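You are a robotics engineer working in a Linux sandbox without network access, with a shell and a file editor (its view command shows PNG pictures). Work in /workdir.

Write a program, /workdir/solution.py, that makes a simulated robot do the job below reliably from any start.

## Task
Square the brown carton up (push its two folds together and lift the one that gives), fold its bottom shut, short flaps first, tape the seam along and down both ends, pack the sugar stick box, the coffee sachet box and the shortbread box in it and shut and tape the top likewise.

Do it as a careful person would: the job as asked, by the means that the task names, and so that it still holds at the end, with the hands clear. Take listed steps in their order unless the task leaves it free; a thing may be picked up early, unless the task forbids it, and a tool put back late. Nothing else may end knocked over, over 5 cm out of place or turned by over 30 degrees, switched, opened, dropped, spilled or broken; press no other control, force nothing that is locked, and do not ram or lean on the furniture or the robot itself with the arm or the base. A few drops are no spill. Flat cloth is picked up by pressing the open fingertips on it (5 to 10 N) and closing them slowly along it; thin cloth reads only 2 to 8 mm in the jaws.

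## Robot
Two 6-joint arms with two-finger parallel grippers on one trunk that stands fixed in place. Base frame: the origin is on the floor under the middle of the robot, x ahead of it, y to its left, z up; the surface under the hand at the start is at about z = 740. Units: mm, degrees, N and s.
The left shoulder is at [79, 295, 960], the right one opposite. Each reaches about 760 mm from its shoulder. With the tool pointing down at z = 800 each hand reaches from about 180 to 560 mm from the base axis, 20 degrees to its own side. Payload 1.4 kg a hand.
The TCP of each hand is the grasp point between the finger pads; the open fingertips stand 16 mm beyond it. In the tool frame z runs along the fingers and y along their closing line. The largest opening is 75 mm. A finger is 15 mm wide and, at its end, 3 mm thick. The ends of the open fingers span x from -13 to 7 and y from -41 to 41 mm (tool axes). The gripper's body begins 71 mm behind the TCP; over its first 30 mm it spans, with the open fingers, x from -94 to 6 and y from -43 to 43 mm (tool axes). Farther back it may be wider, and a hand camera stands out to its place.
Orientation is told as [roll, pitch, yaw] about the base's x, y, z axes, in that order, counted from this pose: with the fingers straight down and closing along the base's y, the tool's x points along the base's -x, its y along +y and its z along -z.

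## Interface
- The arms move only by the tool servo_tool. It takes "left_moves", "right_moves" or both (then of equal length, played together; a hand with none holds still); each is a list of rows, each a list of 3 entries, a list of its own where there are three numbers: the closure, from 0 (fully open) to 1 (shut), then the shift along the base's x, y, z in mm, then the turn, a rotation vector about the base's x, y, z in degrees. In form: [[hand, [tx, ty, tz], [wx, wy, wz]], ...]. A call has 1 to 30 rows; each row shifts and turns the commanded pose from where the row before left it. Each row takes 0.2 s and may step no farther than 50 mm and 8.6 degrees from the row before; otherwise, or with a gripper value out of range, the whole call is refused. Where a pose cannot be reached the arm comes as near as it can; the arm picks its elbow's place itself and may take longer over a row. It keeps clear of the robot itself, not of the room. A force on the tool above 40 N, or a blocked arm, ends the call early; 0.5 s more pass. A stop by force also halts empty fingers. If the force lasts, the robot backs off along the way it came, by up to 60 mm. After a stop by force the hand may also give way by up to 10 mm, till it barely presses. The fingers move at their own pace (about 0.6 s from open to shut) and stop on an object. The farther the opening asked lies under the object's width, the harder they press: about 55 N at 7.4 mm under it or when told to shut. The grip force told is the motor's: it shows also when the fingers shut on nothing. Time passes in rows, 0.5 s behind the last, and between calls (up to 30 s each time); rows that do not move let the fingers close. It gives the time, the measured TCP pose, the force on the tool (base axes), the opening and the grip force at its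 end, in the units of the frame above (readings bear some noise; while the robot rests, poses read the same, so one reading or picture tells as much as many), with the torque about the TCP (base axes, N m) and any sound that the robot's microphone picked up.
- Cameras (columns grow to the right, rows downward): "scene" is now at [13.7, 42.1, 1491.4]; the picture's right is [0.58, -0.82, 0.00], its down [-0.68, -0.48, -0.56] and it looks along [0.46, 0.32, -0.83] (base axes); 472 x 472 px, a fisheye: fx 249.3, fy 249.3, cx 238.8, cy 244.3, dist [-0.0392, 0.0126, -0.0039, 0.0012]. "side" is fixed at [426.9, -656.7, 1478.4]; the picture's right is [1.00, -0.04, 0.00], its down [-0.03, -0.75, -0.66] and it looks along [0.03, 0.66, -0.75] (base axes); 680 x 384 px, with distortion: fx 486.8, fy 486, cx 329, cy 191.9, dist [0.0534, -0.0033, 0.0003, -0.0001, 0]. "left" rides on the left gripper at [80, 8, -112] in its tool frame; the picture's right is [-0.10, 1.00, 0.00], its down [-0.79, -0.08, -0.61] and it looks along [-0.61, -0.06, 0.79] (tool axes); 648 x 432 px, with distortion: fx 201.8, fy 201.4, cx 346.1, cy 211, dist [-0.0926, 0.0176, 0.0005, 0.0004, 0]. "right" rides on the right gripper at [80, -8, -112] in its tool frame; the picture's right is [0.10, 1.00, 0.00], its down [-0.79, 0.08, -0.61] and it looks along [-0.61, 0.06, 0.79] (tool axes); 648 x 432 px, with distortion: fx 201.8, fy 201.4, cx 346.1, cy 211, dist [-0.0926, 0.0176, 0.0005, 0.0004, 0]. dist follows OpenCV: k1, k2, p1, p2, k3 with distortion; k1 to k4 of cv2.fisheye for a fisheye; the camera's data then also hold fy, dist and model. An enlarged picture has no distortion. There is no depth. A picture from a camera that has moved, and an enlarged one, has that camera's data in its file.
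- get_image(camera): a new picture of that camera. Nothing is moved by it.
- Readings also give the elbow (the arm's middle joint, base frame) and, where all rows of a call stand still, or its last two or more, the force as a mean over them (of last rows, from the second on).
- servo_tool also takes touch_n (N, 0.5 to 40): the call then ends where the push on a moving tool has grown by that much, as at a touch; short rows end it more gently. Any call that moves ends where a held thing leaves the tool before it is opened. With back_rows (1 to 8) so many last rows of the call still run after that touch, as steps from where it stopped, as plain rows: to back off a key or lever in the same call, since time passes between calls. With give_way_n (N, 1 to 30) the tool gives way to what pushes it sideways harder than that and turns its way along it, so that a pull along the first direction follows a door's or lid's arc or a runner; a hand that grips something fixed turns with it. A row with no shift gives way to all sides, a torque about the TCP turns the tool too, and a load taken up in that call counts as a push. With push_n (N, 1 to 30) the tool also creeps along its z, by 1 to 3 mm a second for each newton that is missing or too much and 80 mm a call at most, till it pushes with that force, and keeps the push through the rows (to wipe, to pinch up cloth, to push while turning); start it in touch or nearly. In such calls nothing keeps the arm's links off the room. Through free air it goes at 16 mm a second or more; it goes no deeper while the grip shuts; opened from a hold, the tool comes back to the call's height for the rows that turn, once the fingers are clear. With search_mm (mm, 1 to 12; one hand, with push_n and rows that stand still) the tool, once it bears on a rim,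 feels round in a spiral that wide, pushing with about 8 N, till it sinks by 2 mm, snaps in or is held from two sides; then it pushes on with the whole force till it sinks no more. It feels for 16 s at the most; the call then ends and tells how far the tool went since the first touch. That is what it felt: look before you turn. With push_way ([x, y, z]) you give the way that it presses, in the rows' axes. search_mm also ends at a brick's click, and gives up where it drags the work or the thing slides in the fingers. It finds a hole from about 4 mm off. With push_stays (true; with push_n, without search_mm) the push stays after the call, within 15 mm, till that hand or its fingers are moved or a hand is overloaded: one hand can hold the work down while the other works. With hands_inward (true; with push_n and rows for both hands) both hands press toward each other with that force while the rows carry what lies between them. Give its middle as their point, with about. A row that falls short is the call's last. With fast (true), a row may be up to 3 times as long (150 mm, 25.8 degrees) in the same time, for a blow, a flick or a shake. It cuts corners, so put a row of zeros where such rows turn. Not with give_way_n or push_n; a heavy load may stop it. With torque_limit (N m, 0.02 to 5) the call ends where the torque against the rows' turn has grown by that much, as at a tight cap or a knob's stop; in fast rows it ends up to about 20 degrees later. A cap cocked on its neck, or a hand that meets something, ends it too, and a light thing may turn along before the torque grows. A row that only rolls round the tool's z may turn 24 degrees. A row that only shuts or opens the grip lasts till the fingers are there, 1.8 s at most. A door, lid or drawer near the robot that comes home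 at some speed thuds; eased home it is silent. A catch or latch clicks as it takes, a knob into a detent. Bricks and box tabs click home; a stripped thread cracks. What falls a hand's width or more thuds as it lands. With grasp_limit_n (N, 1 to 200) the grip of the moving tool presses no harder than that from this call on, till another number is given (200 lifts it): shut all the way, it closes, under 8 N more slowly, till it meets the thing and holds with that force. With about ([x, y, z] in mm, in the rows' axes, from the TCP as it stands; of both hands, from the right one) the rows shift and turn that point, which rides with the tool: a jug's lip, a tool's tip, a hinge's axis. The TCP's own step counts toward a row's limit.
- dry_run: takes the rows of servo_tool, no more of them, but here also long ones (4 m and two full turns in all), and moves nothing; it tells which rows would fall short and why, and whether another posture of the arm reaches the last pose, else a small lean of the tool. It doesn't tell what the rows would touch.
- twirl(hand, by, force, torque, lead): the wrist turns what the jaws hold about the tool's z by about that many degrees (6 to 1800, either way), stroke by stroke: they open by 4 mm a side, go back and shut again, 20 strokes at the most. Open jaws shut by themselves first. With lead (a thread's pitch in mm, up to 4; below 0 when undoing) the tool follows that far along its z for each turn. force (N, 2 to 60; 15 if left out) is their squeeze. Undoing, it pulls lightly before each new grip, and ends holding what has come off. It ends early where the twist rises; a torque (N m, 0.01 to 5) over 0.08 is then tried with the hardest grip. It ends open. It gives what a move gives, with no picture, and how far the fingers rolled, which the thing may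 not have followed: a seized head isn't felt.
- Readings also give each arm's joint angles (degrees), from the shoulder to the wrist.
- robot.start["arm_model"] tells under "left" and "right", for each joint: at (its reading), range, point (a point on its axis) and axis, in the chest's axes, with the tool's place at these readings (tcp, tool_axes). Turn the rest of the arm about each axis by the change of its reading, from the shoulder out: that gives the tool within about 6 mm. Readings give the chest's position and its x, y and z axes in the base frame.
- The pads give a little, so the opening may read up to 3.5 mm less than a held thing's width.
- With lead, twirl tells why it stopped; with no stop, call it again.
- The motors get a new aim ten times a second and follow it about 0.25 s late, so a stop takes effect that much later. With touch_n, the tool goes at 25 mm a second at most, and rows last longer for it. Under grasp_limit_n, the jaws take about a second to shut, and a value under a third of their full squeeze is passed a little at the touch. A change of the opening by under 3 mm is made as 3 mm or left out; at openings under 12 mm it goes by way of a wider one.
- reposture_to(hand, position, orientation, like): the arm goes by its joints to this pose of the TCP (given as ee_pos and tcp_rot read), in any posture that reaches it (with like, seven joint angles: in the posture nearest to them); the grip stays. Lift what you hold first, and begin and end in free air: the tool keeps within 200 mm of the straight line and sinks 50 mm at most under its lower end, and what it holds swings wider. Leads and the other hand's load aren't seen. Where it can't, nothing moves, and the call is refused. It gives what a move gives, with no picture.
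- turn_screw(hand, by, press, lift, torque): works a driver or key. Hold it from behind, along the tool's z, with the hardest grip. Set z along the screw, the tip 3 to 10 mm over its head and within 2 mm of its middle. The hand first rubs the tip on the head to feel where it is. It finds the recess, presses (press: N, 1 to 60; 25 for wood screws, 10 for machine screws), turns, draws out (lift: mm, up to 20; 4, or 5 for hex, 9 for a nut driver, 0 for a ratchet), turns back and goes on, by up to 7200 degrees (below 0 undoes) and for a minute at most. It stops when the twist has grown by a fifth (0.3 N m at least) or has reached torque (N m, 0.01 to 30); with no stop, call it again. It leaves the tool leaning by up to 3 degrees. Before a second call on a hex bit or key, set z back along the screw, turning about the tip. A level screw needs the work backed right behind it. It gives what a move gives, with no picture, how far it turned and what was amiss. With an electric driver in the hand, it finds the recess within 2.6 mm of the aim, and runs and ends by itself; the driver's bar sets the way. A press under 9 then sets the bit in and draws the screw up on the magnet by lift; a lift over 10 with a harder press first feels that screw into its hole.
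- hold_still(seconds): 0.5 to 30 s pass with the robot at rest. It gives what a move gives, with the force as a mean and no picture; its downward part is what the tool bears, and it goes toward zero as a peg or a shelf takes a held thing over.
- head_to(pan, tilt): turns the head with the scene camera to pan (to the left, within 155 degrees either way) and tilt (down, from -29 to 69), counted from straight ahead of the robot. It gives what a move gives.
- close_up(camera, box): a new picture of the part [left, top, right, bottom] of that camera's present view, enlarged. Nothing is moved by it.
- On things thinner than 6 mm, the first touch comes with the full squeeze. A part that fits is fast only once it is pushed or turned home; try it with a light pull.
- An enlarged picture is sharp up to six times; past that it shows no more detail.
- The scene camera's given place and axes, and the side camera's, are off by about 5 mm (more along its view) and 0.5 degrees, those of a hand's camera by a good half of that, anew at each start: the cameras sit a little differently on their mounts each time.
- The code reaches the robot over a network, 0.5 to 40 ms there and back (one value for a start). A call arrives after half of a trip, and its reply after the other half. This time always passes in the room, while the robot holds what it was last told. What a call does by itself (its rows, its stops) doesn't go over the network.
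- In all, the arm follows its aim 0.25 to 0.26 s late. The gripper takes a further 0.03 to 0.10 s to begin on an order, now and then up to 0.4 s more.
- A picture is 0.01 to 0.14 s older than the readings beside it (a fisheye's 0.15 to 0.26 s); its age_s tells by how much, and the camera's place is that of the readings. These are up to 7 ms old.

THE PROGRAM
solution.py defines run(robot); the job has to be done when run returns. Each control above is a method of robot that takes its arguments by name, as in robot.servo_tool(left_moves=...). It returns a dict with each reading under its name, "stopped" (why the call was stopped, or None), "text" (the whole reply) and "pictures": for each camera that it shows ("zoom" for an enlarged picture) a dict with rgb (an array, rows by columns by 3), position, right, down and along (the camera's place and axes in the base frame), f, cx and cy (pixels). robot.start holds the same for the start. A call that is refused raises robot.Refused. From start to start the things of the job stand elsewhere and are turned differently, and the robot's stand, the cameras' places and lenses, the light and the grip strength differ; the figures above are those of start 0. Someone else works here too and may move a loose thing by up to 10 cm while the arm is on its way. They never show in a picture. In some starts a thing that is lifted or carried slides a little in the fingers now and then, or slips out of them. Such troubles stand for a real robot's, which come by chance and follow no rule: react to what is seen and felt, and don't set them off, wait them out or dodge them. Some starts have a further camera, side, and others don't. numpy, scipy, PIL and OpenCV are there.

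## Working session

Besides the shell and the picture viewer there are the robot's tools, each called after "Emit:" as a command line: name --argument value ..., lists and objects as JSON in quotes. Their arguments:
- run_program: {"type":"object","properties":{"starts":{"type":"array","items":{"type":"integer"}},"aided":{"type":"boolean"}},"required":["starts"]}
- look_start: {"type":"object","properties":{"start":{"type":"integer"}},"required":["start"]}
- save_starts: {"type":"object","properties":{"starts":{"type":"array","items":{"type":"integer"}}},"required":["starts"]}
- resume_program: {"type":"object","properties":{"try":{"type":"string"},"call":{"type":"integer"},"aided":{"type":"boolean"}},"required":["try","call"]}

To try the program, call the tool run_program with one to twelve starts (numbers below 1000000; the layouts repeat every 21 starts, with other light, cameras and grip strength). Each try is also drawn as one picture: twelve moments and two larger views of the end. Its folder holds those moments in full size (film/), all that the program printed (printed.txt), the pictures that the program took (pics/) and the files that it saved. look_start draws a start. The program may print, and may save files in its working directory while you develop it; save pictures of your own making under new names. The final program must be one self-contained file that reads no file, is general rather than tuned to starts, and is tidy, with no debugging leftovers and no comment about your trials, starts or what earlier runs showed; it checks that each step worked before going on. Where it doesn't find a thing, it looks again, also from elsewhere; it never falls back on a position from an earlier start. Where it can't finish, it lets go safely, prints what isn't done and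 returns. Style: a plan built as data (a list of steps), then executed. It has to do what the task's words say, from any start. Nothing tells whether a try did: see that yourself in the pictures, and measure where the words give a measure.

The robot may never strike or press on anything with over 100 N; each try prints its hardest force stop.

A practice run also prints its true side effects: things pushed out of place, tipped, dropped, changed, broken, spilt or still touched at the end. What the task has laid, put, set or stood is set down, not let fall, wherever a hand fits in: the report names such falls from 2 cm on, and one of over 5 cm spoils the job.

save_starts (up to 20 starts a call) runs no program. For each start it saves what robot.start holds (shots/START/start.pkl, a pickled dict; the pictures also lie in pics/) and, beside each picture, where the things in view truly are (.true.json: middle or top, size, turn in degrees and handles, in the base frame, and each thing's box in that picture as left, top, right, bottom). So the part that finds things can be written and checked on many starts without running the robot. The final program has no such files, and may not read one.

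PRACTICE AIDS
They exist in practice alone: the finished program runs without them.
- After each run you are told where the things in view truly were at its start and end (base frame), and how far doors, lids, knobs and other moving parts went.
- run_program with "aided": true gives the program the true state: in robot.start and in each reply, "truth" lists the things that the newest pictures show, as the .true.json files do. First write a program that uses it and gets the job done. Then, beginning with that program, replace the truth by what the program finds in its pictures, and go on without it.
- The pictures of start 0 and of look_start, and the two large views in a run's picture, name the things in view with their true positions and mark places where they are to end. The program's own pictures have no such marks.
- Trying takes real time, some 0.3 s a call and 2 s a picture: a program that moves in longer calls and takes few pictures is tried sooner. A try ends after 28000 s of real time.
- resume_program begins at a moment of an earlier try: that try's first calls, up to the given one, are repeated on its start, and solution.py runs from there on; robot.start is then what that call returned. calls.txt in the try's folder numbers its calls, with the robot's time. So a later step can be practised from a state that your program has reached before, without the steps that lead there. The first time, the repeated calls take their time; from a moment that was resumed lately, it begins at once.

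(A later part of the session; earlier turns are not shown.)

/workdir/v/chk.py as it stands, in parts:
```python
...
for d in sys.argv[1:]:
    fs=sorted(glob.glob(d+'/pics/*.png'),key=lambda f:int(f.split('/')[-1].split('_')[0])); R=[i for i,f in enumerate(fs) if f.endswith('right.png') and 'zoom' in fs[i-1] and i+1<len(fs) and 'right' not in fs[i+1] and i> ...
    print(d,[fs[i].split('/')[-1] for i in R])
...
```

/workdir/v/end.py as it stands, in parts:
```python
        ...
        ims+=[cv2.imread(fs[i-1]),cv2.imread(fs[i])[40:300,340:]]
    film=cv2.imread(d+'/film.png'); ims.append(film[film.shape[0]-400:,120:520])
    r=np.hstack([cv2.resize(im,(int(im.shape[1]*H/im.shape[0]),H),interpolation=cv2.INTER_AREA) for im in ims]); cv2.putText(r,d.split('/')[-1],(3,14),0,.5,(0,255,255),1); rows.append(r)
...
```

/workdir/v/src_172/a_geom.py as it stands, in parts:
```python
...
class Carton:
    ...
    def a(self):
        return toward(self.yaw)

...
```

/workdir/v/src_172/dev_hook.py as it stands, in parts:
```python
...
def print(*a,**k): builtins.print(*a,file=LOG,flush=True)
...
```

View /workdir/v/a.png

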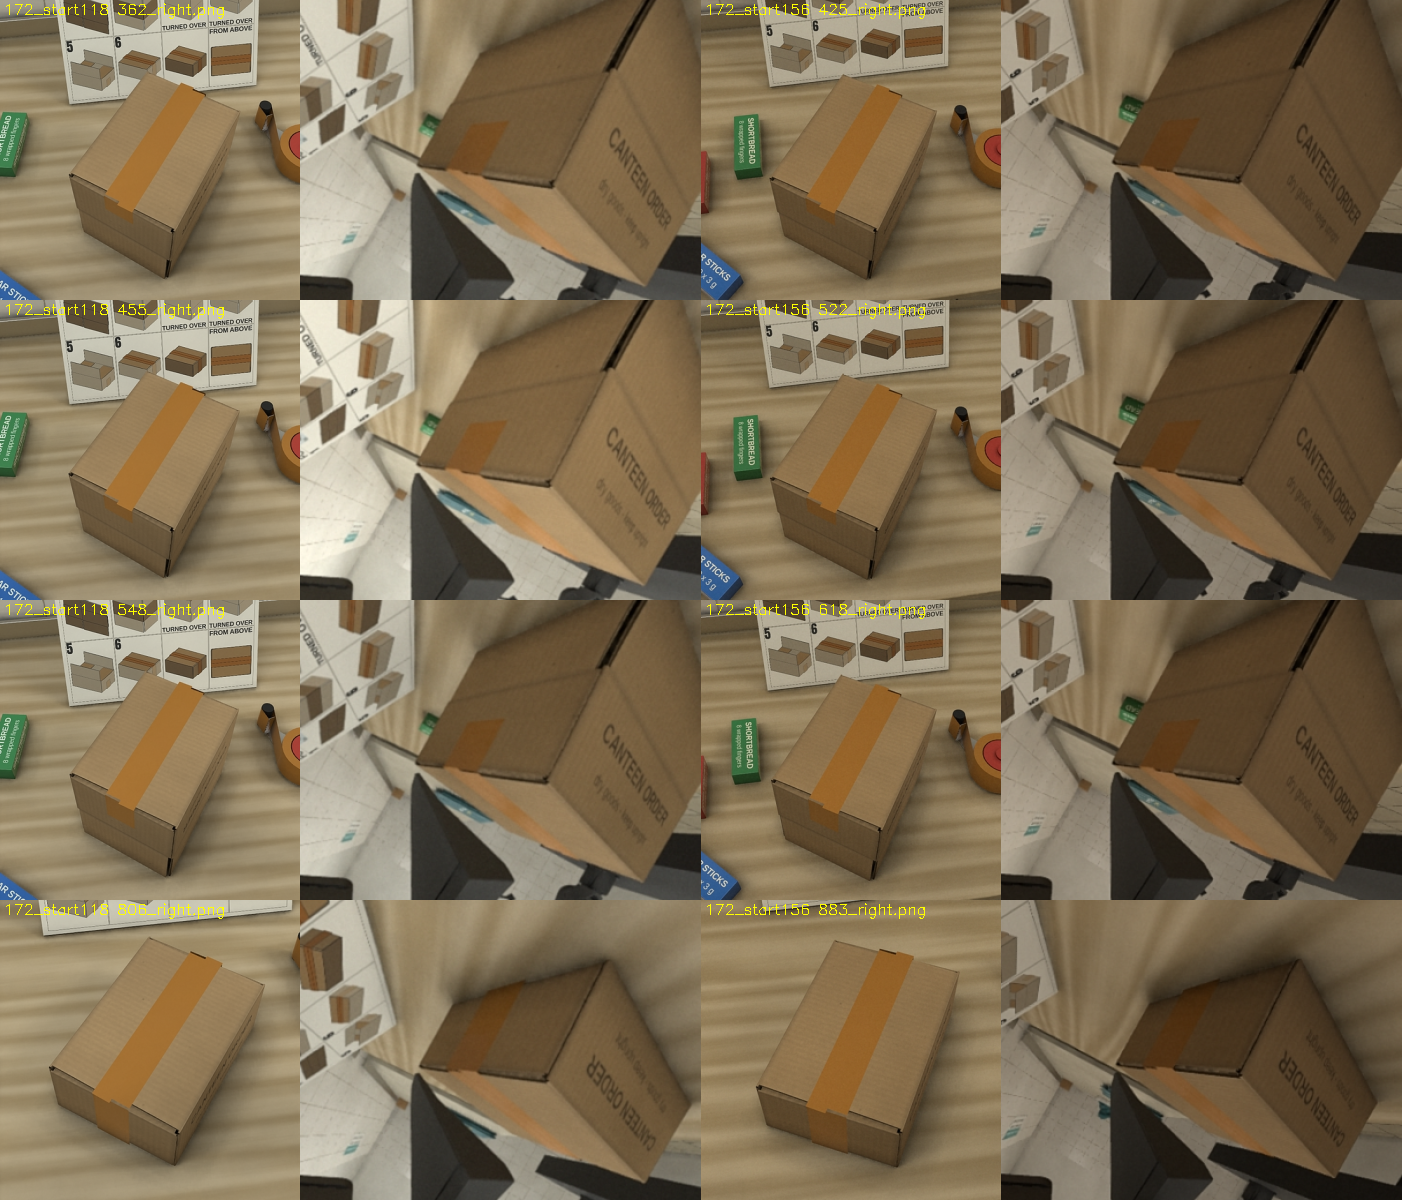

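```bash
cd /workdir && grep -n "strokes" src/e_job.py; python3 - <<'E'
import sys,glob,cv2,numpy as np
rows=[]; H=215
for d in sorted(glob.glob('/workdir/runs/172_*')):
    fs=sorted(glob.glob(d+'/pics/*.png'),key=lambda f:int(f.split('/')[-1].split('_')[0])); R=[i for i,f in enumerate(fs) if f.endswith('right.png') and 'zoom' in fs[i-1] and i+1<len(fs) and 'right' not in fs[i+1] and i>40]
    print(d,[fs[i].split('/')[-1] for i in R])
    ims=[]
    for i in R[-2:]:
        ims+=[cv2.imread(fs[i-1]),cv2.imread(fs[i])[40:300,340:]]
    film=cv2.imread(d+'/film.png'); ims.append(film[film.shape[0]-400:,120:520])
    r=np.hstack([cv2.resize(im,(int(im.shape[1]*H/im.shape[0]),H),interpolation=cv2.INTER_AREA) for im in ims]); cv2.putText(r,d.split('/')[-1],(3,14),0,.5,(0,255,255),1); rows.append(r)
W=max(r.shape[1] for r in rows); rows=[np.pad(r,((0,0),(0,W-r.shape[1]),(0,0))) for r in rows]
cv2.imwrite('/workdir/v/a.png',np.vstack(rows[:5])); cv2.imwrite('/workdir/v/b.png',np.vstack(rows[5:]))
E
```

```text
110:        self.goods, self.packed, self.strokes = {}, {}, 0
928:        across = across - lookup(lean, WRIST_GIVE)[0] + SIDESTEPS[self.strokes % 3]
1054:        self.strokes = self.strokes + 1 if bare else 0
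/workdir/runs/172_start118 ['362_right.png', '455_right.png', '548_right.png', '806_right.png']
/workdir/runs/172_start120 ['392_right.png', '649_right.png']
/workdir/runs/172_start121 ['396_right.png', '709_right.png']
/workdir/runs/172_start124 ['458_right.png', '710_right.png']
/workdir/runs/172_start127 ['374_right.png', '630_right.png']
/workdir/runs/172_start140 ['439_right.png', '698_right.png']
/workdir/runs/172_start152 ['433_right.png', '695_right.png']
/workdir/runs/172_start154 ['387_right.png', '644_right.png']
/workdir/runs/172_start156 ['425_right.png', '522_right.png', '618_right.png', '883_right.png']
/workdir/runs/172_start164 ['358_right.png', '617_right.png']
```

View /workdir/v/a.png

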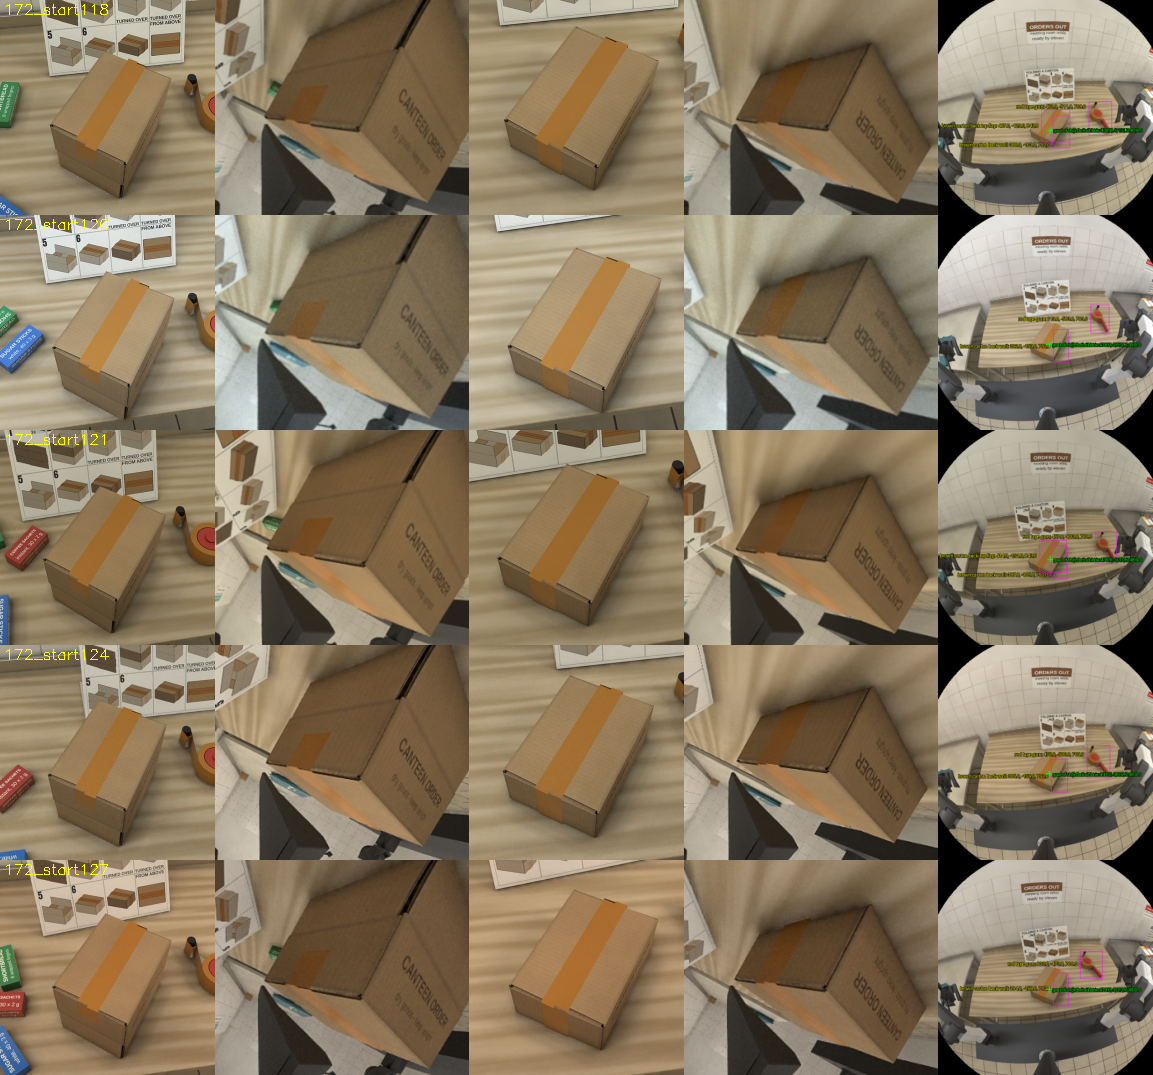

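View /workdir/v/b.png

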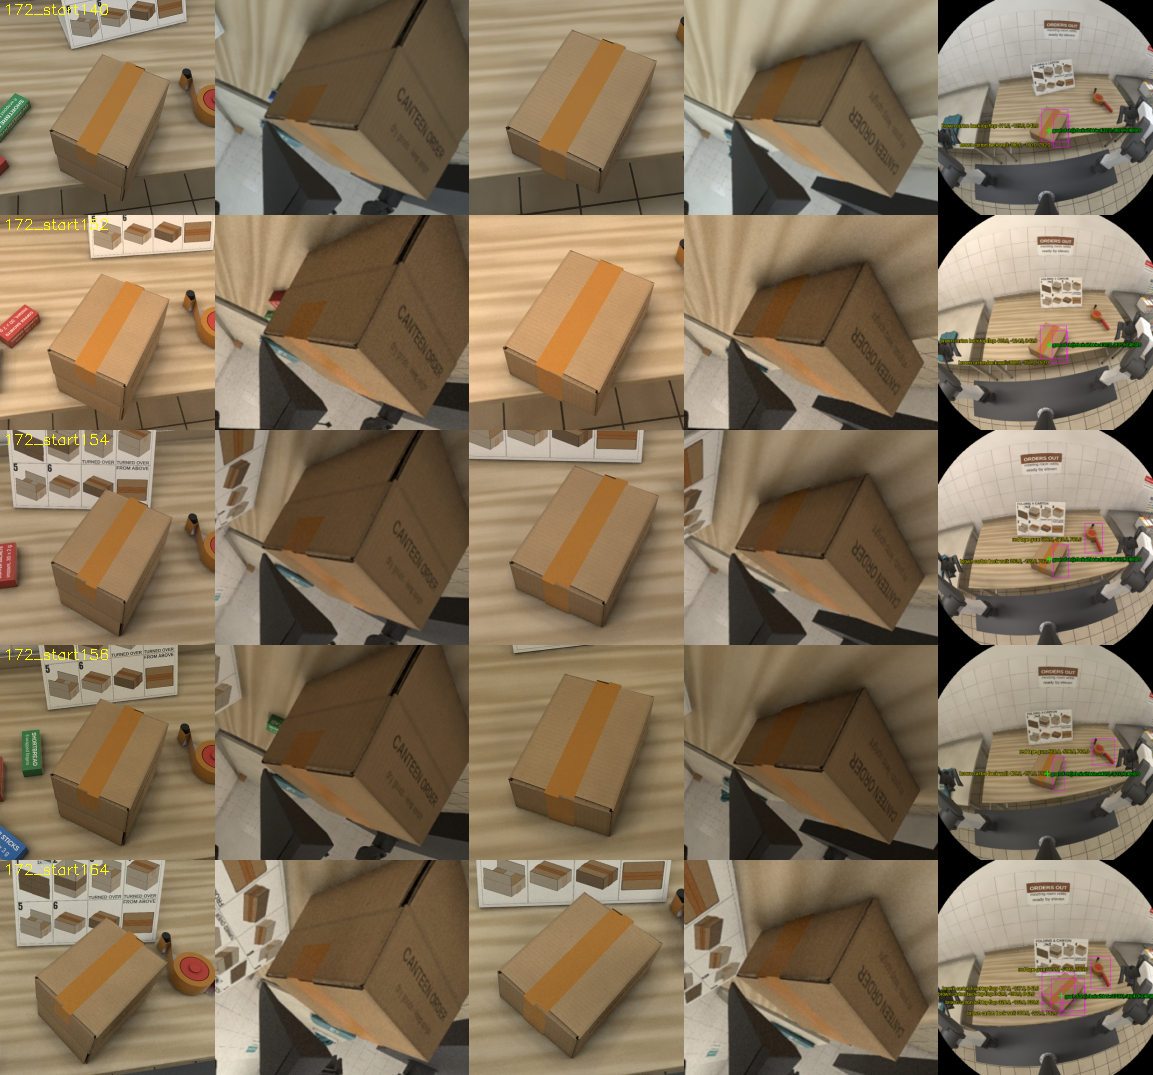

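```bash
cd /workdir && grep -n -i "stop" runs/172_start127/calls.txt | cut -c1-260 | head; echo; for s in 121 124; do grep -n -i "stop\|left the\|thud" runs/172_start$s/calls.txt | cut -c1-220 | head -5; done; head -3 runs/172_start127/calls.txt | cut -c1-300; cmp solution.py runs/172_start127/solution.py && echo same
```

```text
1 1.6 s servo_tool
2 2.3 s reposture_to
3 7.6 s servo_tool
same
```

```bash
cd /workdir && grep -n "#" solution.py | cut -c1-190; sed -n 1,30p solution.py
```

```text
28:# ---------------------------------------------------------------- geometry
88:# ---------------------------------------------------------------- the carton
199:# ---------------------------------------------------------------- the hands
283:# ---------------------------------------------------------------- the arms
286:# an elbow that is nearly straight sways, so the last of its range is left unused
597:# ---------------------------------------------------------------- the goods and the tape gun
675:# ---------------------------------------------------------------- seeing
677:# log(red / green) and log(green / blue) of each material, less those of the table's wood
866:            # a thing's own place is only known so well
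1046:        # each patch may be the roll or the handle
1074:        # closing along the gun bridges the gleam on the tape
1096:# ---------------------------------------------------------------- the job
1170:# where the carton is worked on and the gun is laid (x, y, yaw): with room enough, and with the instruction sheet close by
1174:# how far the roller lies across the seam from where the joints tell, by the gun's lean
1176:# how far beside the seam the roller is aimed, try after try, until the tape is heard to take
1178:# the upright gun is raised and lowered by the carton's corner, its roll facing along the table so that a fall leaves it within reach
1181:# joint angles, like those of the job, at which each hand's camera is shown the things on the table
1192:# where each box goes: across the carton, how far the hand leans off the wall, and on which other box
1206:    # ------------------------------------------------------------ looking and getting there
1322:    # ------------------------------------------------------------ holding flaps
1377:    # ------------------------------------------------------------ steps
1707:        # share of the way, and how far above and short of the straight line
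2146:# ---------------------------------------------------------------- the plan
"""Square a flat carton up, tape its bottom, pack three boxes in it and tape its top."""
import re
from collections import Counter
from collections.abc import Callable
from contextlib import suppress
from dataclasses import dataclass, field, replace
from functools import cache, cached_property, partial
from itertools import product

import cv2
import numpy as np
from scipy.linalg import block_diag
from scipy.optimize import least_squares, minimize
from scipy.spatial.transform import Rotation

X, Y, Z = np.eye(3)
TABLE = 740.0


class Trouble(Exception):
    """A step did not go as planned."""


class Slipped(Trouble):
    """A held thing left the fingers."""


# ---------------------------------------------------------------- geometry

def cos_sin(degrees):
```

View /workdir/runs/172_start127/film.png

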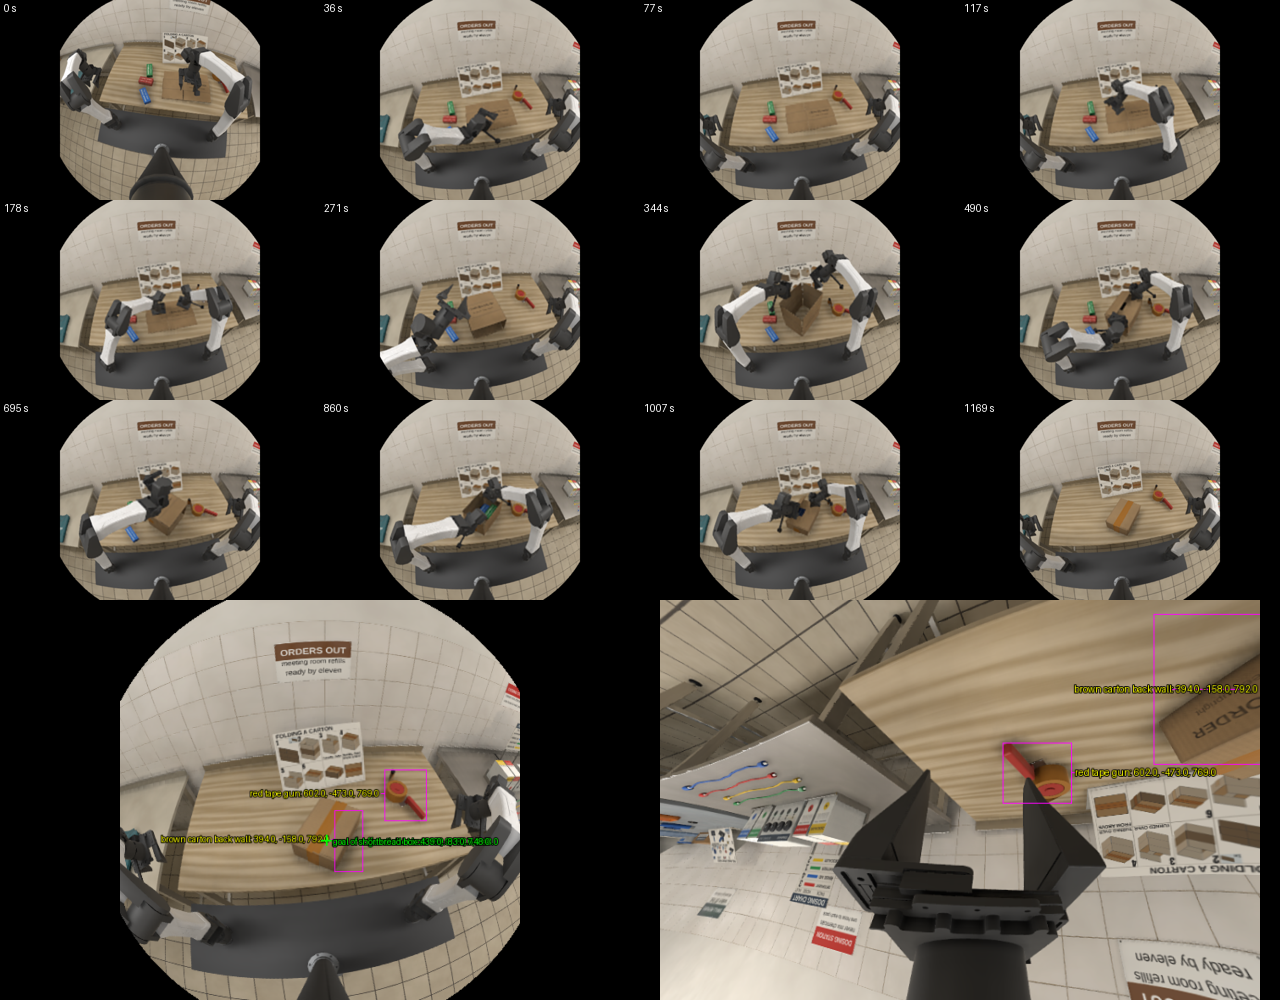

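```bash
cd /workdir && grep -n "def move\b\|def move(" -A44 solution.py | cut -c1-190; grep -n "stopped" solution.py | cut -c1-200
```

```text
552:    def move(self, paths, step=20.0, turn=7.0, **options):
553-        """Lead arms through their lists of poses, going on once, more slowly, after a stop.
554-
555-        A stop relaxes both arms, so an idle one has to take up its push again."""
556-        idle = {arm: [arm.pose] for arm in self.arms if arm not in paths and arm.pose.wrench.any()}
557-        for pace in (step, step * .6):
558-            reason, stage = self.play(paths, pace, turn, options)
559-            if not reason:
560-                return
561-            if idle:
562-                self.play(idle, 20, 7, {})
563-            if 'left the tool' in reason:
564-                raise Slipped('the held thing has left the fingers')
565-            paths = {arm: path[min(stage + ('reach' in reason), len(path) - 1):] for arm, path in paths.items()}
566-        raise Trouble(reason)
567-
568-    def go(self, arm, *path, **options):
569-        self.move({arm: path}, **options)
570-
571-    def route(self, arm, origin, goal, boxes):
572-        """Poses that take an arm from one pose to another, clear of the boxes and of the other arm."""
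573-        other = self.arms[arm is self.left]
574-        others = [other.balls(q, other.aim.grip) for q in (other.inverse(other.aim), other.nearest(other.pose))]
575-        others.append(np.array([[*other.base + height * Z, 70] for height in (-50, 30)]))
576-        start, end, grip = arm.nearest(origin), arm.nearest(goal), min(origin.grip, goal.grip)
577-        at_ends = arm.gaps([start, end], grip, boxes, others)
578-
579-        def clear(room, a, b):
580-            line = joint_line(a, b)
581-            need = (at_ends - 2 + abs(line[:, None] - [start, end]).max(-1, keepdims=True) / 2).min(1)
582-            return (arm.gaps(line, grip, boxes, others) > np.minimum(need, room)).all()
583-
584-        ample = min(22, 12 + abs(end - start).max() / 4)
585-        corners = find_route(start, end, partial(clear, ample)) or find_route(start, end, partial(clear, 10))
586-        if corners is None:
587-            raise Trouble(f'no clear way for the {arm.side} hand')
588-        poses = [arm.pose_at(q, goal.grip) for a, b in zip(corners, corners[1:]) for q in joint_line(a, b, 7)[1:]]
589-        return [arm.bearing(pose) for pose in poses[:-1] + [goal]]
590-
591-    def travel(self, arm, goals, boxes):
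592-        self.go(arm, *[pose for leg in zip([arm.pose, *goals], goals) for pose in self.route(arm, *leg, boxes)], step=35, turn=8.4)
593-        if arm.adrift:
594-            self.anchor(arm)
595-
596-
509:        """Make a call that is to leave both hands where they are, and bring them back if it is stopped."""
511:        if self.call(name, **arguments)['stopped']:
540:            row = re.search(r'row (\d+)', reply['stopped'] or '')
544:            if reply['stopped'] or 'out of reach' in reply['text']:
545:                for arm in self.arms if reply['stopped'] else paths:
547:                return reply['stopped'] or 'a pose was out of reach', stage[last - 1]
```

```bash
cd /workdir && grep -n "def bare(" -A22 solution.py | cut -c1-190; grep -n "^SIDESTEPS\|^LENGTH\|^WRIST_GIVE" solution.py; cat runs/172_start118/pics/361_zoom.json | head -c 600; ls runs/172_start118/pics | awk -F_ '$1>355 && $1<365'; python3 - <<'E'
import sys,glob,cv2,numpy as np
rows=[]
for d in sorted(glob.glob('/workdir/runs/172_*')):
    fs=sorted(glob.glob(d+'/pics/*.png'),key=lambda f:int(f.split('/')[-1].split('_')[0])); R=[i for i,f in enumerate(fs) if f.endswith('right.png') and 'zoom' in fs[i-1] and i+1<len(fs) and 'right' not in fs[i+1] and i>40]
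    for i in R[:-1]:
        im=cv2.imread(fs[i-1]); h,w=im.shape[:2]; im=im[int(h*.52):int(h*.96),int(w*.17):int(w*.65)]
        im=cv2.resize(im,(320,293),interpolation=cv2.INTER_AREA); im=np.clip((im.astype(float)-im.mean())*1.7+140,0,255).astype(np.uint8); cv2.putText(im,d[-3:]+' '+fs[i].split('/')[-1][:3],(3,14),0,.5,(0,0,255),1); rows.append(im)
while len(rows)%5: rows.append(rows[0]*0)
cv2.imwrite('/workdir/v/a.png',np.vstack([np.hstack(rows[i:i+5]) for i in range(0,len(rows),5)]))
E
```

```text
847:    def bare(self, carton, spots):
848-        """The length that shows no tape, told from spots of the seam 10 mm apart: tape is redder than the card beside it."""
849-        seam, card = (np.median(self.sample(self.tone[..., 0], np.array([[carton.on_top(u, n, t) for n in across] for u, t in spots])), 1)
850-                      for across in (range(-10, 11, 2), (-60, -55, -50, 50, 55, 60)))
851-        return 10 * int((seam < card + .06).sum())
852-
853-    def hand_error(self, hand, things, guess, reach):
854-        """A better guess at the error of the hand with this camera, and its covariance.
855-
856-        It is told from the evidence within some reach of the things' outlines."""
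857-        certainty, pull = np.diag(np.repeat([30.0, 8], 3) ** -2), np.zeros(6)
858-        for evidence, solids in things:
859-            evidence, corners, mask = np.float32(evidence), np.concatenate(solids), self.ride(hand, guess).cover(solids)
860-            rim = np.nonzero(cv2.morphologyEx(mask, cv2.MORPH_GRADIENT, np.ones((3, 3))))
861-            mask = np.float32(mask) * 2 - 1
862-            soft, sure, wrong = (cv2.blur(image, (2 * reach + 1,) * 2) for image in (mask, abs(evidence), evidence - abs(evidence) * mask))
863-            pixels, rise = np.c_[rim[::-1]], np.c_[tuple(cv2.Scharr(soft, -1, *way)[rim] for way in ((1, 0), (0, 1)))] * sure[rim][:, None] / 32
864-            points = self.at_height(pixels, corners[:, 2].mean())
865-            slopes = np.array([((self.ride(hand, guess + step).pixels(points) - pixels) * rise).sum(1) for step in np.eye(6)]) * reach / 50
866-            # a thing's own place is only known so well
867-            lever, extent = hand.p - corners.mean(0), max(corners.std(0).max(), 20)
868-            sway = np.r_[np.eye(3, 6), np.c_[np.cross(np.eye(3), lever), np.degrees(np.eye(3))] / extent]
869-            trusted = np.linalg.solve(np.eye(6) + slopes @ slopes.T @ sway.T @ sway * 2, slopes)
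90:LENGTH, WIDTH, BOARD, FLAP = 240.0, 170.0, 3.5, 86.0
1175:WRIST_GIVE = [(-22, -5), (12, 0)]
1177:SIDESTEPS = (0, 7, -7, 14, -14)
356_zoom.json
356_zoom.png
357_zoom.json
357_zoom.png
358_zoom.json
358_zoom.png
359_zoom.json
359_zoom.png
362_right.json
362_right.pngcat: runs/172_start118/pics/361_zoom.json: No such file or directory
```

View /workdir/v/a.png

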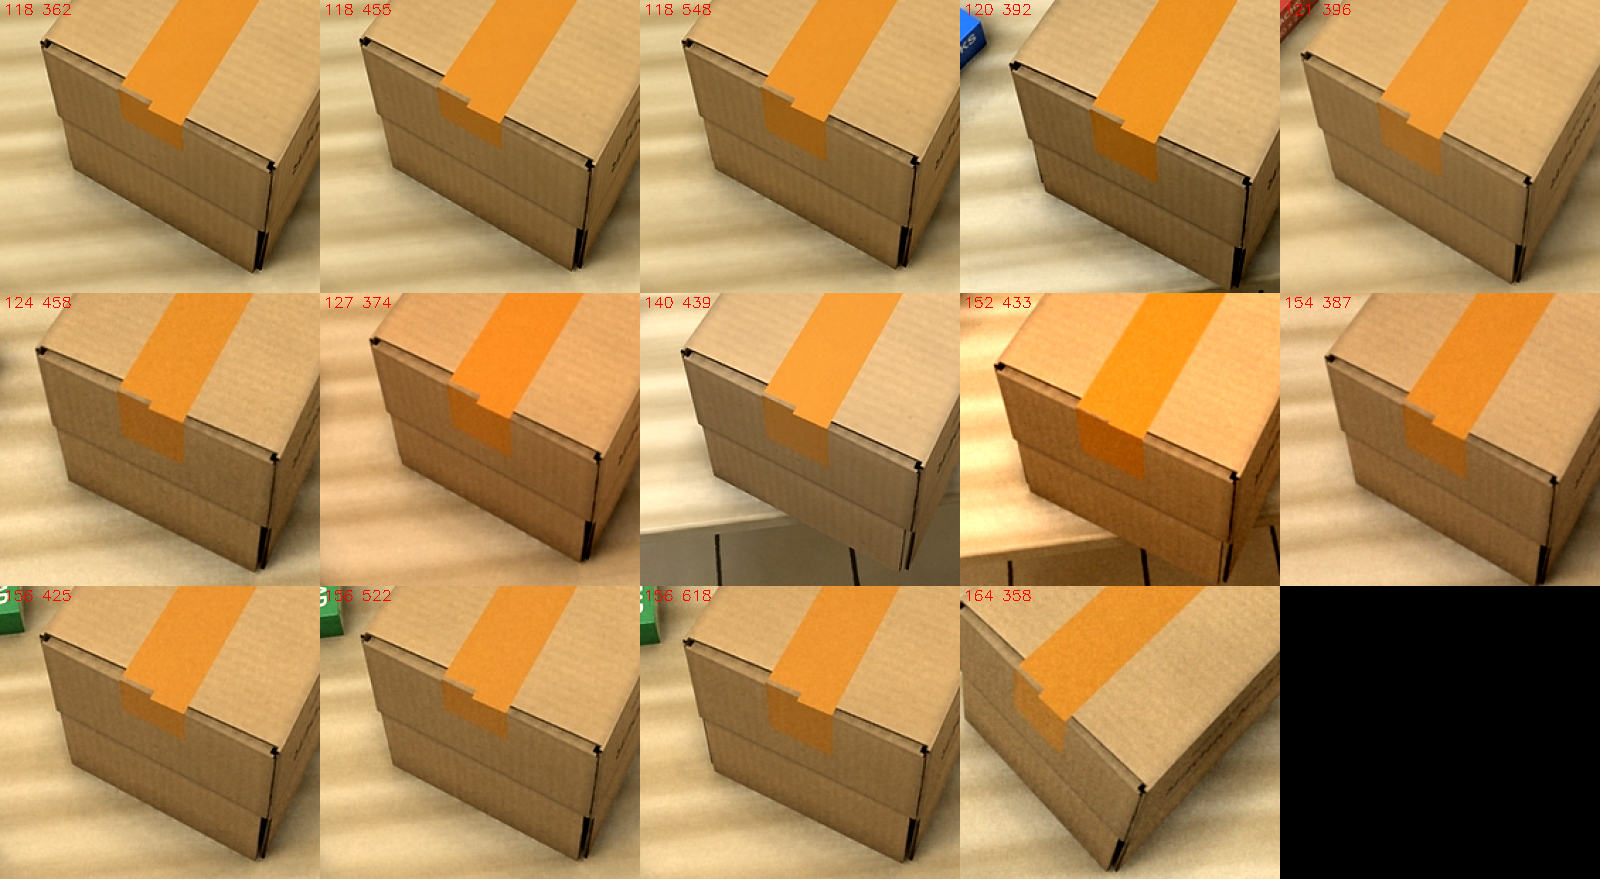

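```bash
cd /workdir && sed -n 924,984p src/e_job.py | cut -c1-200; grep -n "roller" src/dev_hook.py | head; grep -n "roller\|draw" runs/171_start8/log.txt | head -40 | cut -c1-170
```

```text
        self.go(right, on_front_flap(carton, 80, 0, 20), on_front_flap(carton, 60, 0, 40), step=25)

    def roller(self, u, above, lean, force=0 * Z, across=0.0, swung=0.0):
        """The right hand's pose that has the gun's roller at a place by the carton's top, and its roll swung some share of the way to its perch."""
        across = across - lookup(lean, WRIST_GIVE)[0] + SIDESTEPS[self.strokes % 3]
        (spot, hold), point = self.gun_in_hand, self.carton.on_top(u, across, above) + self.offset + self.trim
        draw = -toward(self.carton.yaw + swung * (ROLL_HEADING - self.carton.yaw))
        poses = [placed(point, hanging(draw, lean + more) @ hold, spot) for more in range(0, 14, 2)]
        pose = next((pose for pose in poses if self.right.margin(pose) > 8), poses[-1])
        return self.right.bearing(pose).pushing(force, spot)

    def draw(self, *stages, step=8):
        """Lead the roller through stages. Where it strays, trim the aim; where it bears on the carton, note the surface."""
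        self.go(self.right, *[self.roller(*stage) for stage in stages], step=step)
        hand, pose = self.body.measured(self.right), self.right.pose
        error = pose.p - self.trim - hand.p + (pose.R - hand.R) @ self.gun_in_hand[0]
        if np.linalg.norm(error) > 35:
            raise Trouble('the tape gun is held back')
        push = unit(stages[-1][3]) if np.any(stages[-1][3:4]) else 0 * Z
        self.offset = self.offset - push * (error @ push)
        self.trim = self.trim + 0.8 * (error - push * (error @ push))
        return np.linalg.norm(error)

    def bring_roller(self, *stages):
        """Draw through the air, until the roller is really at the last stage."""
        for _ in range(4):
            if self.draw(*stages) < 3.5:
                return
            stages = stages[-1:]

    def gun_way(self):
        """Poses that swing the gun round and upright low over the table, and then raise it by the carton's right end."""
        stand, load, end = self.gun_stand(), self.right.load, self.roller(*PERCH)
        start, yaw, poses = gun_grasp(stand, FROM_AHEAD).p, heading(stand.axes[:, 0]), []
        for swung in np.linspace(0, 1, 7):
            R = rot(Z, yaw + swung * (ROLL_HEADING + 270 - yaw)) @ rot(Y, 90 * swung ** 1.6) @ FROM_AHEAD
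            x, y, _ = start + swung ** 3 * (end.p - start)
            poses.append(Pose(np.array([x, y, TABLE + 32 + (load[:, 3] - load[:, :3] @ R[2]).max()]), R))
        return poses + [end]

    def lift_gun(self):
        """Take the gun, and find how it sits in the fingers by setting its roller on the top, off the seam."""
        right = self.right
        gun = self.approach(self.see_gun, lambda gun: {right: gun_grasp(gun, FROM_AHEAD).backed(80).gripping(OPEN)})
        self.take_gun(gun, FROM_AHEAD)
        self.gun_in_hand = in_hand(GUN_ROLLER, FROM_AHEAD), FROM_AHEAD
        self.offset = self.trim = 0 * Z
        self.travel(right, *self.gun_way())
        self.go(right, self.roller(85, 35, 12, across=-48))
        self.go(right, self.roller(85, 25, 12, across=-48), self.roller(85, 2, 12, -2 * Z, -48), step=7)
        self.body.wait(1)
        hand, (spot, hold) = self.body.measured(right), self.gun_in_hand
        seen = self.eyes.roller(hand, hand.p + hand.R @ spot, hand.R @ hold.T, self.see_carton().on_top(above=ROLLER_RADIUS)[2])
        if seen is None:
            raise Trouble('the roller is not to be seen on the carton')
        point, axes = seen
        if np.linalg.norm(point - hand.p - hand.R @ spot) > 42:
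            raise Trouble('the gun has slid in the fingers')
        self.gun_in_hand = hand.R.T @ (point - hand.p), axes.T @ hand.R
        self.go(right, self.roller(90, 35, 12, across=-40), self.roller(170, 35, 0), self.roller(158, -50, -22))

65:    record(kind,D.last['pictures']['zoom'],[L.get(k) for k in ('point','axes','height')] if kind=='roller' else L.get('guess',L.get('guesses',L.get('carton')))); D.looks[-1].update(mount=s.mount,wood=s.wood,anywhere=L.get('anywhere')); return v
86:def rep_roller(s,r,hand,point,axes,h):
90:spy('carton',rep_carton); spy('goods',rep_goods); spy('gun',rep_gun); spy('roller',rep_roller); spy('calibrate',lambda s,r:f'{s.mount[:3]} {s.mount[3:].round(2).tolist()}')
99:def roller_str(job):
135:        print('  ',D.n,names[0].split(':')[0][:9],cstr(true_carton(D.job.carton)),*[f'e{a.side[0]}{(s.measured(a).p-a.pose.p).round()}' for a in paths],s.sounds[s.sounds0:].replace('heard:',''),roller_str(D.job) if 'tape_seam' in str(names) and s.right in paths else '',tip_str(D.job,list(paths)[0]) if 'push_flap' in names[0] else '')
42:   see 316 roller seen-read [-2.9  0.4 -0.2] turn [-0.8  1.2  1.2] err [-2.3  0.2  0.7]
```

```bash
cd /workdir && sed -n 97,112p src/dev_hook.py | cut -c1-260; sed -n 128,136p src/dev_hook.py | cut -c1-200; cp solution.py v/final_172.py; python3 build.py dev v=tape_seam upto=17 retry=0; grep -n "upto" build.py src/dev_hook.py | cut -c1-200
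```

```text
        return np.r_[(G@unit([94,18,0])-d)*57,np.degrees(np.arccos(G[2,2]))-t['tilt'],w*[.05,.05,.5]]
    G=turned(least_squares(res,np.zeros(3)).x)@axes; return c+G@GUN_ROLLER,G
def roller_str(job):
    b=job.body; m=b.measured(b.right); spot,hold=job.gun_in_hand; c=true_carton(job.carton); out=f" rol{((m.p+m.R@spot-c.on_top())@c.axes).round()}"
    if 'look' in OPT:
        job.eyes.look(m.p+m.R@spot+lattice(2)*250); P,G=true_gun(m.R@hold.T); out+=f" true{((P-c.on_top())@c.axes).round()} turn{(turn_between(m.R@hold.T,G)@c.axes).round()}"
    if OPT.get('look')=='2' and (m.p+m.R@spot-c.on_top())@c.a>30:
        if not hasattr(D,'side'): D.side=b.call('get_image',camera='side')['pictures']['side']
        u,v=_project(D.side,c.on_top(110))[0]; b.call('close_up',camera='side',box=[int(u-57),int(v-40),int(u+57),int(v+40)])
    return out
_call=Body.call
def call(s,name,**k):
    D.n+=1; r=D.last=_call(s,name,**k); note(r)
    f=sys._getframe(1); names=[]
    while f:
        if f.f_code.co_name not in('go','move','play','run','run1','f','call','g','<module>') and f.f_code.co_filename==call.__code__.co_filename: names.append(f.f_code.co_name)
    while f:
        if f.f_code.co_name not in('go','move','travel','run','<module>') and f.f_code.co_filename==move.__code__.co_filename: names.append(f'{f.f_code.co_name}:{f.f_lineno}')
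        f=f.f_back
    s.sounds0=len(s.sounds)
    try: _move(s,paths,**k)
    except Trouble as e: print('  !!',D.n,names[:2],str(e)[:60]); raise
    if any(n.split(':')[0] in OPT.get('v','').split(',') for n in names) and 'park' not in str(names):
        print('  ',D.n,names[0].split(':')[0][:9],cstr(true_carton(D.job.carton)),*[f'e{a.side[0]}{(s.measured(a).p-a.pose.p).round()}' for a in paths],s.sounds[s.sounds0:].replace('heard:',''),roller
Body.move=move
src/dev_hook.py:168:            if i>=int(OPT.get('upto',99)) or count[0]>=int(OPT.get('steps',999)): raise Stop
```

Emit:
run_program --starts '[118,156]' --aided true

```text
start 118: the program ran to its end; ended at 643 s after 325 calls; force stops 0; side effects: none; picture: runs/173_start118/film.png
truly, at the start (base frame, mm): brown carton middle [395.0, -65.0, 742.0], turned -90.0 degrees; sugar stick box middle [281.0, 173.0, 758.0], turned -131.0 degrees; brown carton inside top [350.0, -65.0, 828.0], turned -90.0 degrees; coffee sachet box middle [392.0, 293.0, 760.0], turned -173.0 degrees; shortbread box middle [590.0, 183.0, 757.0], turned -11.0 degrees; brown carton front bottom flap middle [301.0, -65.0, 742.0], turned to 0.0 degrees (shut 90.0, open 0.0); brown carton left bottom flap middle [305.0, -30.0, 749.0], turned to 0.0 degrees (shut 90.0, open 0.0); brown carton left wall middle [395.0, -30.0, 749.0], turned to 2.0 degrees (shut 90.0, open 0.0); brown carton back bottom flap middle [301.0, -235.0, 752.0], turned to 0.0 degrees (shut 90.0, open 0.0); brown carton back wall middle [395.0, -235.0, 752.0], turned to 178.0 degrees (shut 90.0, open 0.0); brown carton right bottom flap middle [305.0, -270.0, 745.0], turned to -0.0 degrees (shut 90.0, open 0.0); brown carton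 left top flap middle [485.0, -30.0, 749.0], turned to 0.0 degrees (shut 90.0, open 0.0); brown carton front top flap middle [489.0, -65.0, 742.0], turned to 0.0 degrees (shut 90.0, open 0.0); brown carton right wall middle [395.0, -270.0, 745.0], turned to 2.0 degrees (shut 90.0, open 0.0); brown carton back top flap middle [489.0, -235.0, 752.0], turned to 0.0 degrees (shut 90.0, open 0.0); brown carton right top flap middle [485.0, -270.0, 745.0], turned to -0.0 degrees (shut 90.0, open 0.0)
truly, at the end (base frame, mm): brown carton middle [377.0, -161.0, 876.0], turned -37.0 degrees; sugar stick box middle [281.0, 173.0, 758.0], turned -131.0 degrees; brown carton inside top [429.0, -92.0, 921.0], turned -37.0 degrees; coffee sachet box middle [392.0, 293.0, 760.0], turned -173.0 degrees; shortbread box middle [590.0, 183.0, 757.0], turned -11.0 degrees; red tape gun middle [461.0, -423.0, 769.0], turned 55.0 degrees; brown carton front bottom flap middle [403.0, -127.0, 927.0], turned to 90.1 degrees (shut 90.0, open 0.0); brown carton front top flap middle [378.0, -160.0, 783.0], turned to 2.2 degrees (shut 90.0, open 0.0); brown carton right bottom flap middle [495.0, -141.0, 923.0], turned to 90.0 degrees (shut 90.0, open 0.0); brown carton right wall middle [529.0, -168.0, 876.0], turned to 87.7 degrees (shut 90.0, open 0.0)
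truly, parts that move: brown carton front bottom flap turns from 90 (shut) to 0 (open) degrees: 0 at the start, -0.5 to 90.3 on the way, 90.1 at the end; brown carton left bottom flap turns from 90 (shut) to 0 (open) degrees: 0 at the start, 0 to 146.7 on the way, 90 at the end; brown carton left wall turns from 90 (shut) to 0 (open) degrees: 2 at the start, 2 to 135 on the way, 87.7 at the end; brown carton back bottom flap turns from 90 (shut) to 0 (open) degrees: 0 at the start, -2.9 to 90.3 on the way, 90.2 at the end; brown carton back wall turns from 90 (shut) to 0 (open) degrees: 178 at the start, 45 to 178 on the way, 92.3 at the end; brown carton right bottom flap turns from 90 (shut) to 0 (open) degrees: -0 at the start, -0 to 91.6 on the way, 90 at the end; brown carton left top flap turns from 90 (shut) to 0 (open) degrees: 0 at the start, 0 to 0 on the way, -0 at the end; brown carton front top flap turns from 90 (shut) to 0 (open) degrees: 0 at the start, -1.7 to 4 on the way, 2.2 at the end
1 troubles | FAILED see that the bottom is taped: 10 mm of the  | stops 0

start 156: the program ran to its end; ended at 752 s after 378 calls; force stops 0; side effects: none; picture: runs/173_start156/film.png
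truly, at the start (base frame, mm): brown carton middle [349.0, -172.0, 742.0], turned -77.0 degrees; sugar stick box middle [351.0, 130.0, 758.0], turned 121.0 degrees; brown carton inside top [305.0, -182.0, 828.0], turned -77.0 degrees; coffee sachet box middle [514.0, 32.0, 760.0], turned 95.0 degrees; shortbread box middle [654.0, 10.0, 757.0], turned -157.0 degrees; brown carton back wall middle [386.0, -338.0, 752.0], turned to 178.0 degrees (shut 90.0, open 0.0); brown carton back top flap middle [478.0, -317.0, 752.0], turned to 0.0 degrees (shut 90.0, open 0.0); brown carton right wall middle [394.0, -372.0, 745.0], turned to 2.0 degrees (shut 90.0, open 0.0); brown carton back bottom flap middle [294.0, -358.0, 752.0], turned to 0.0 degrees (shut 90.0, open 0.0); brown carton right top flap middle [481.0, -353.0, 745.0], turned to -0.0 degrees (shut 90.0, open 0.0); brown carton right bottom flap middle [306.0, -392.0, 745.0], turned to -0.0 degrees (shut 90.0, open 0.0); brown carton left wall middle [341.0, -138.0, 749.0], turned to 2.0 degrees (shut 90.0, open 0.0); brown carton front top flap middle [440.0, -152.0, 742.0], turned to 0.0 degrees (shut 90.0, open 0.0); brown carton front bottom flap middle [257.0, -193.0, 742.0], turned to 0.0 degrees (shut 90.0, open 0.0); brown carton left top flap middle [429.0, -118.0, 749.0], turned to 0.0 degrees (shut 90.0, open 0.0); brown carton left bottom flap middle [253.0, -158.0, 749.0], turned to 0.0 degrees (shut 90.0, open 0.0)
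truly, at the end (base frame, mm): brown carton middle [385.0, -162.0, 876.0], turned -36.0 degrees; sugar stick box middle [338.0, 179.0, 758.0], turned -135.0 degrees; brown carton inside top [436.0, -92.0, 921.0], turned -36.0 degrees; coffee sachet box middle [515.0, 202.0, 760.0], turned -180.0 degrees; shortbread box middle [590.0, 97.0, 757.0], turned 180.0 degrees; red tape gun middle [464.0, -424.0, 769.0], turned 55.0 degrees; brown carton front bottom flap middle [410.0, -127.0, 927.0], turned to 90.2 degrees (shut 90.0, open 0.0); brown carton front top flap middle [385.0, -161.0, 783.0], turned to 1.4 degrees (shut 90.0, open 0.0)
truly, parts that move: brown carton back wall turns from 90 (shut) to 0 (open) degrees: 178 at the start, 45 to 178 on the way, 92.2 at the end; brown carton back top flap turns from 90 (shut) to 0 (open) degrees: 0 at the start, -0.7 to 2.3 on the way, -0.4 at the end; brown carton right wall turns from 90 (shut) to 0 (open) degrees: 2 at the start, 2 to 135 on the way, 87.8 at the end; brown carton back bottom flap turns from 90 (shut) to 0 (open) degrees: 0 at the start, -3.1 to 90.3 on the way, 90.2 at the end; brown carton right top flap turns from 90 (shut) to 0 (open) degrees: -0 at the start, -0 to -0 on the way, -0 at the end; brown carton right bottom flap turns from 90 (shut) to 0 (open) degrees: -0 at the start, -0 to 95.4 on the way, 89.9 at the end; brown carton left wall turns from 90 (shut) to 0 (open) degrees: 2 at the start, 2 to 135 on the way, 87.8 at the end; brown carton front top flap turns from 90 (shut) to 0 (open) degrees: 0 at the start, -1.5 to 3.8 on the way, 1.4 at the end
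1 troubles | FAILED see that the bottom is taped: 10 mm of the  | stops 0
```

```bash
cd /workdir && cp v/final_172.py solution.py; for s in 118 156; do grep " rol\[" runs/173_start$s/log.txt | tail -14 | sed 's/l90 r90 f90 b90?*//' | cut -c1-170; echo; done; grep -n "^ROLLER_RADIUS\|^GUN_" solution.py | cut -c1-200; grep -n "def hanging" -A6 solution.py
```

```text
   293 draw (432,-94) yaw -38  er[ 0.  0. -9.]  rip, rip, rip, rip rip  rol[-50.  -1.  11.] 
   294 draw (432,-94) yaw -38  er[  2.  -1. -10.]  rip, rip  rol[-107.   -1.   10.] 
   295 draw (432,-94) yaw -38  er[  1.  -1. -10.]  rip  rol[-127.    1.   10.] 
   296 draw (432,-94) yaw -38  er[-0.  2. -7.]   rol[-162.    4.   21.] 
   297 draw (432,-94) yaw -38  er[ 1.  4. -4.]   rol[-161.    4.   20.] 
   298 draw (432,-94) yaw -38  er[ 0.  5. -6.]   rol[-161.    0.   17.] 
   299 draw (432,-94) yaw -38  er[-1.  3. -1.]   rol[-159.   -0.  -11.] 
   300 draw (432,-94) yaw -38  er[-2.  4. -2.]   rol[-159.   -0.  -14.] 
   301 draw (432,-94) yaw -38  er[ 1.  2. -5.]  rip  rol[-139.   -3.  -14.] 
   302 draw (432,-94) yaw -38  er[-2.  4.  2.]  rip  rol[-139.    4.  -30.] 
   303 draw (432,-94) yaw -38  er[-1.  6.  2.]   rol[-140.    4.  -54.] 
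   304 tape_seam (432,-94) yaw -38  er[-2.  7. -2.]  snap  rol[-142.   -1.  -57.] 
   305 draw (432,-94) yaw -38  er[-0.  1. -8.]   rol[-165.   -9.  -62.] 
   306 tape_seam (432,-94) yaw -38  el[-1. -1. -4.] er[-4.  4. -8.]   rol[166. -85.  29.] 

   343 draw (436,-92) yaw -37  er[ 3. -2. -4.]  rip, rip  rol[45. -0. 11.] 
   347 draw (436,-92) yaw -37  er[-0. -1. -5.]  rip, rip, rip, rip  rol[-48.  -2.  11.] 
   348 draw (436,-92) yaw -37  er[ 2. -3. -5.]  rip, rip, rip  rol[-105.   -1.   10.] 
   349 draw (436,-92) yaw -37  er[ 3. -3. -5.]  rip  rol[-122.    1.    9.] 
   350 draw (436,-92) yaw -37  er[-0.  1. -1.]   rol[-162.    6.   21.] 
   351 draw (436,-92) yaw -37  er[-0.  4. -1.]   rol[-160.    4.   18.] 
   352 draw (436,-92) yaw -37  er[ 0.  3. -0.]   rol[-157.    1.   18.] 
   353 draw (436,-92) yaw -37  er[-0.  2.  2.]   rol[-156.    1.  -13.] 
   354 draw (438,-94) yaw -36  er[ 3. -0.  0.]  rip  rol[-140.   -1.  -13.] 
   355 draw (438,-94) yaw -36  er[-1.  3.  5.]  rip  rol[-140.    6.  -32.] 
   356 draw (438,-94) yaw -36  er[0. 4. 6.]   rol[-140.    4.  -54.] 
   357 tape_seam (438,-94) yaw -36  er[-1.  5.  1.]  snap  rol[-142.    1.  -57.] 
   358 draw (438,-94) yaw -36  er[-1.  0. -1.]   rol[-168.   -6.  -59.] 
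   359 tape_seam (438,-94) yaw -36  el[ 0. -0. -4.] er[-2.  1. -3.]   rol[168. -89.  28.] 

601:GUN_SIZE = np.array([307, 125, 58.0])
602:GUN_HANDLE, GUN_GRIP, GUN_ROLL, GUN_ROLLER, GUN_MASS = np.array([[-88, -19, 0], [-45, -19, 0], [37, 9.5, 0], [141.5, -50.5, 0], [30, 0, -3]])
603:GUN_WEIGHT, ROLL_RADIUS, ROLLER_RADIUS = 4.0, 53.0, 12.0
604:GUN_BALLS = np.array([(37 + 26 * c, 9.5 + 26 * s, 0, 32) for c, s in map(cos_sin, range(0, 360, 60))]
608:GUN_HOLDS = FROM_BEHIND, rot(Y, -20) @ DOWN, FROM_AHEAD, rot(Y, 18) @ pointing(-Z, X)
635:GUN_PARTS = [drum(GUN_ROLL, ROLL_RADIUS), np.r_[drum(GUN_ROLLER, ROLLER_RADIUS), drum(np.array([48, -42, 0]), 1)],
637:GUN_FACE = [drum(GUN_ROLL, 33, [28])]
638:GUN_BACK = [drum(GUN_ROLL, 33, [-24]), np.array([(u, v, -28) for u, v in ((-37, 17), (59, 27), (138, -41), (131, -51), (-37, -40))])]
668:def hanging(draw, lean):
669-    """The gun's axes, roller down, with its handle leaning toward the way it is drawn."""
670-    c, s = cos_sin(lean)
671-    u, v = -Z * c - draw * s, Z * s - draw * c
672-    return np.c_[u, v, np.cross(u, v)]
673-
674-
```

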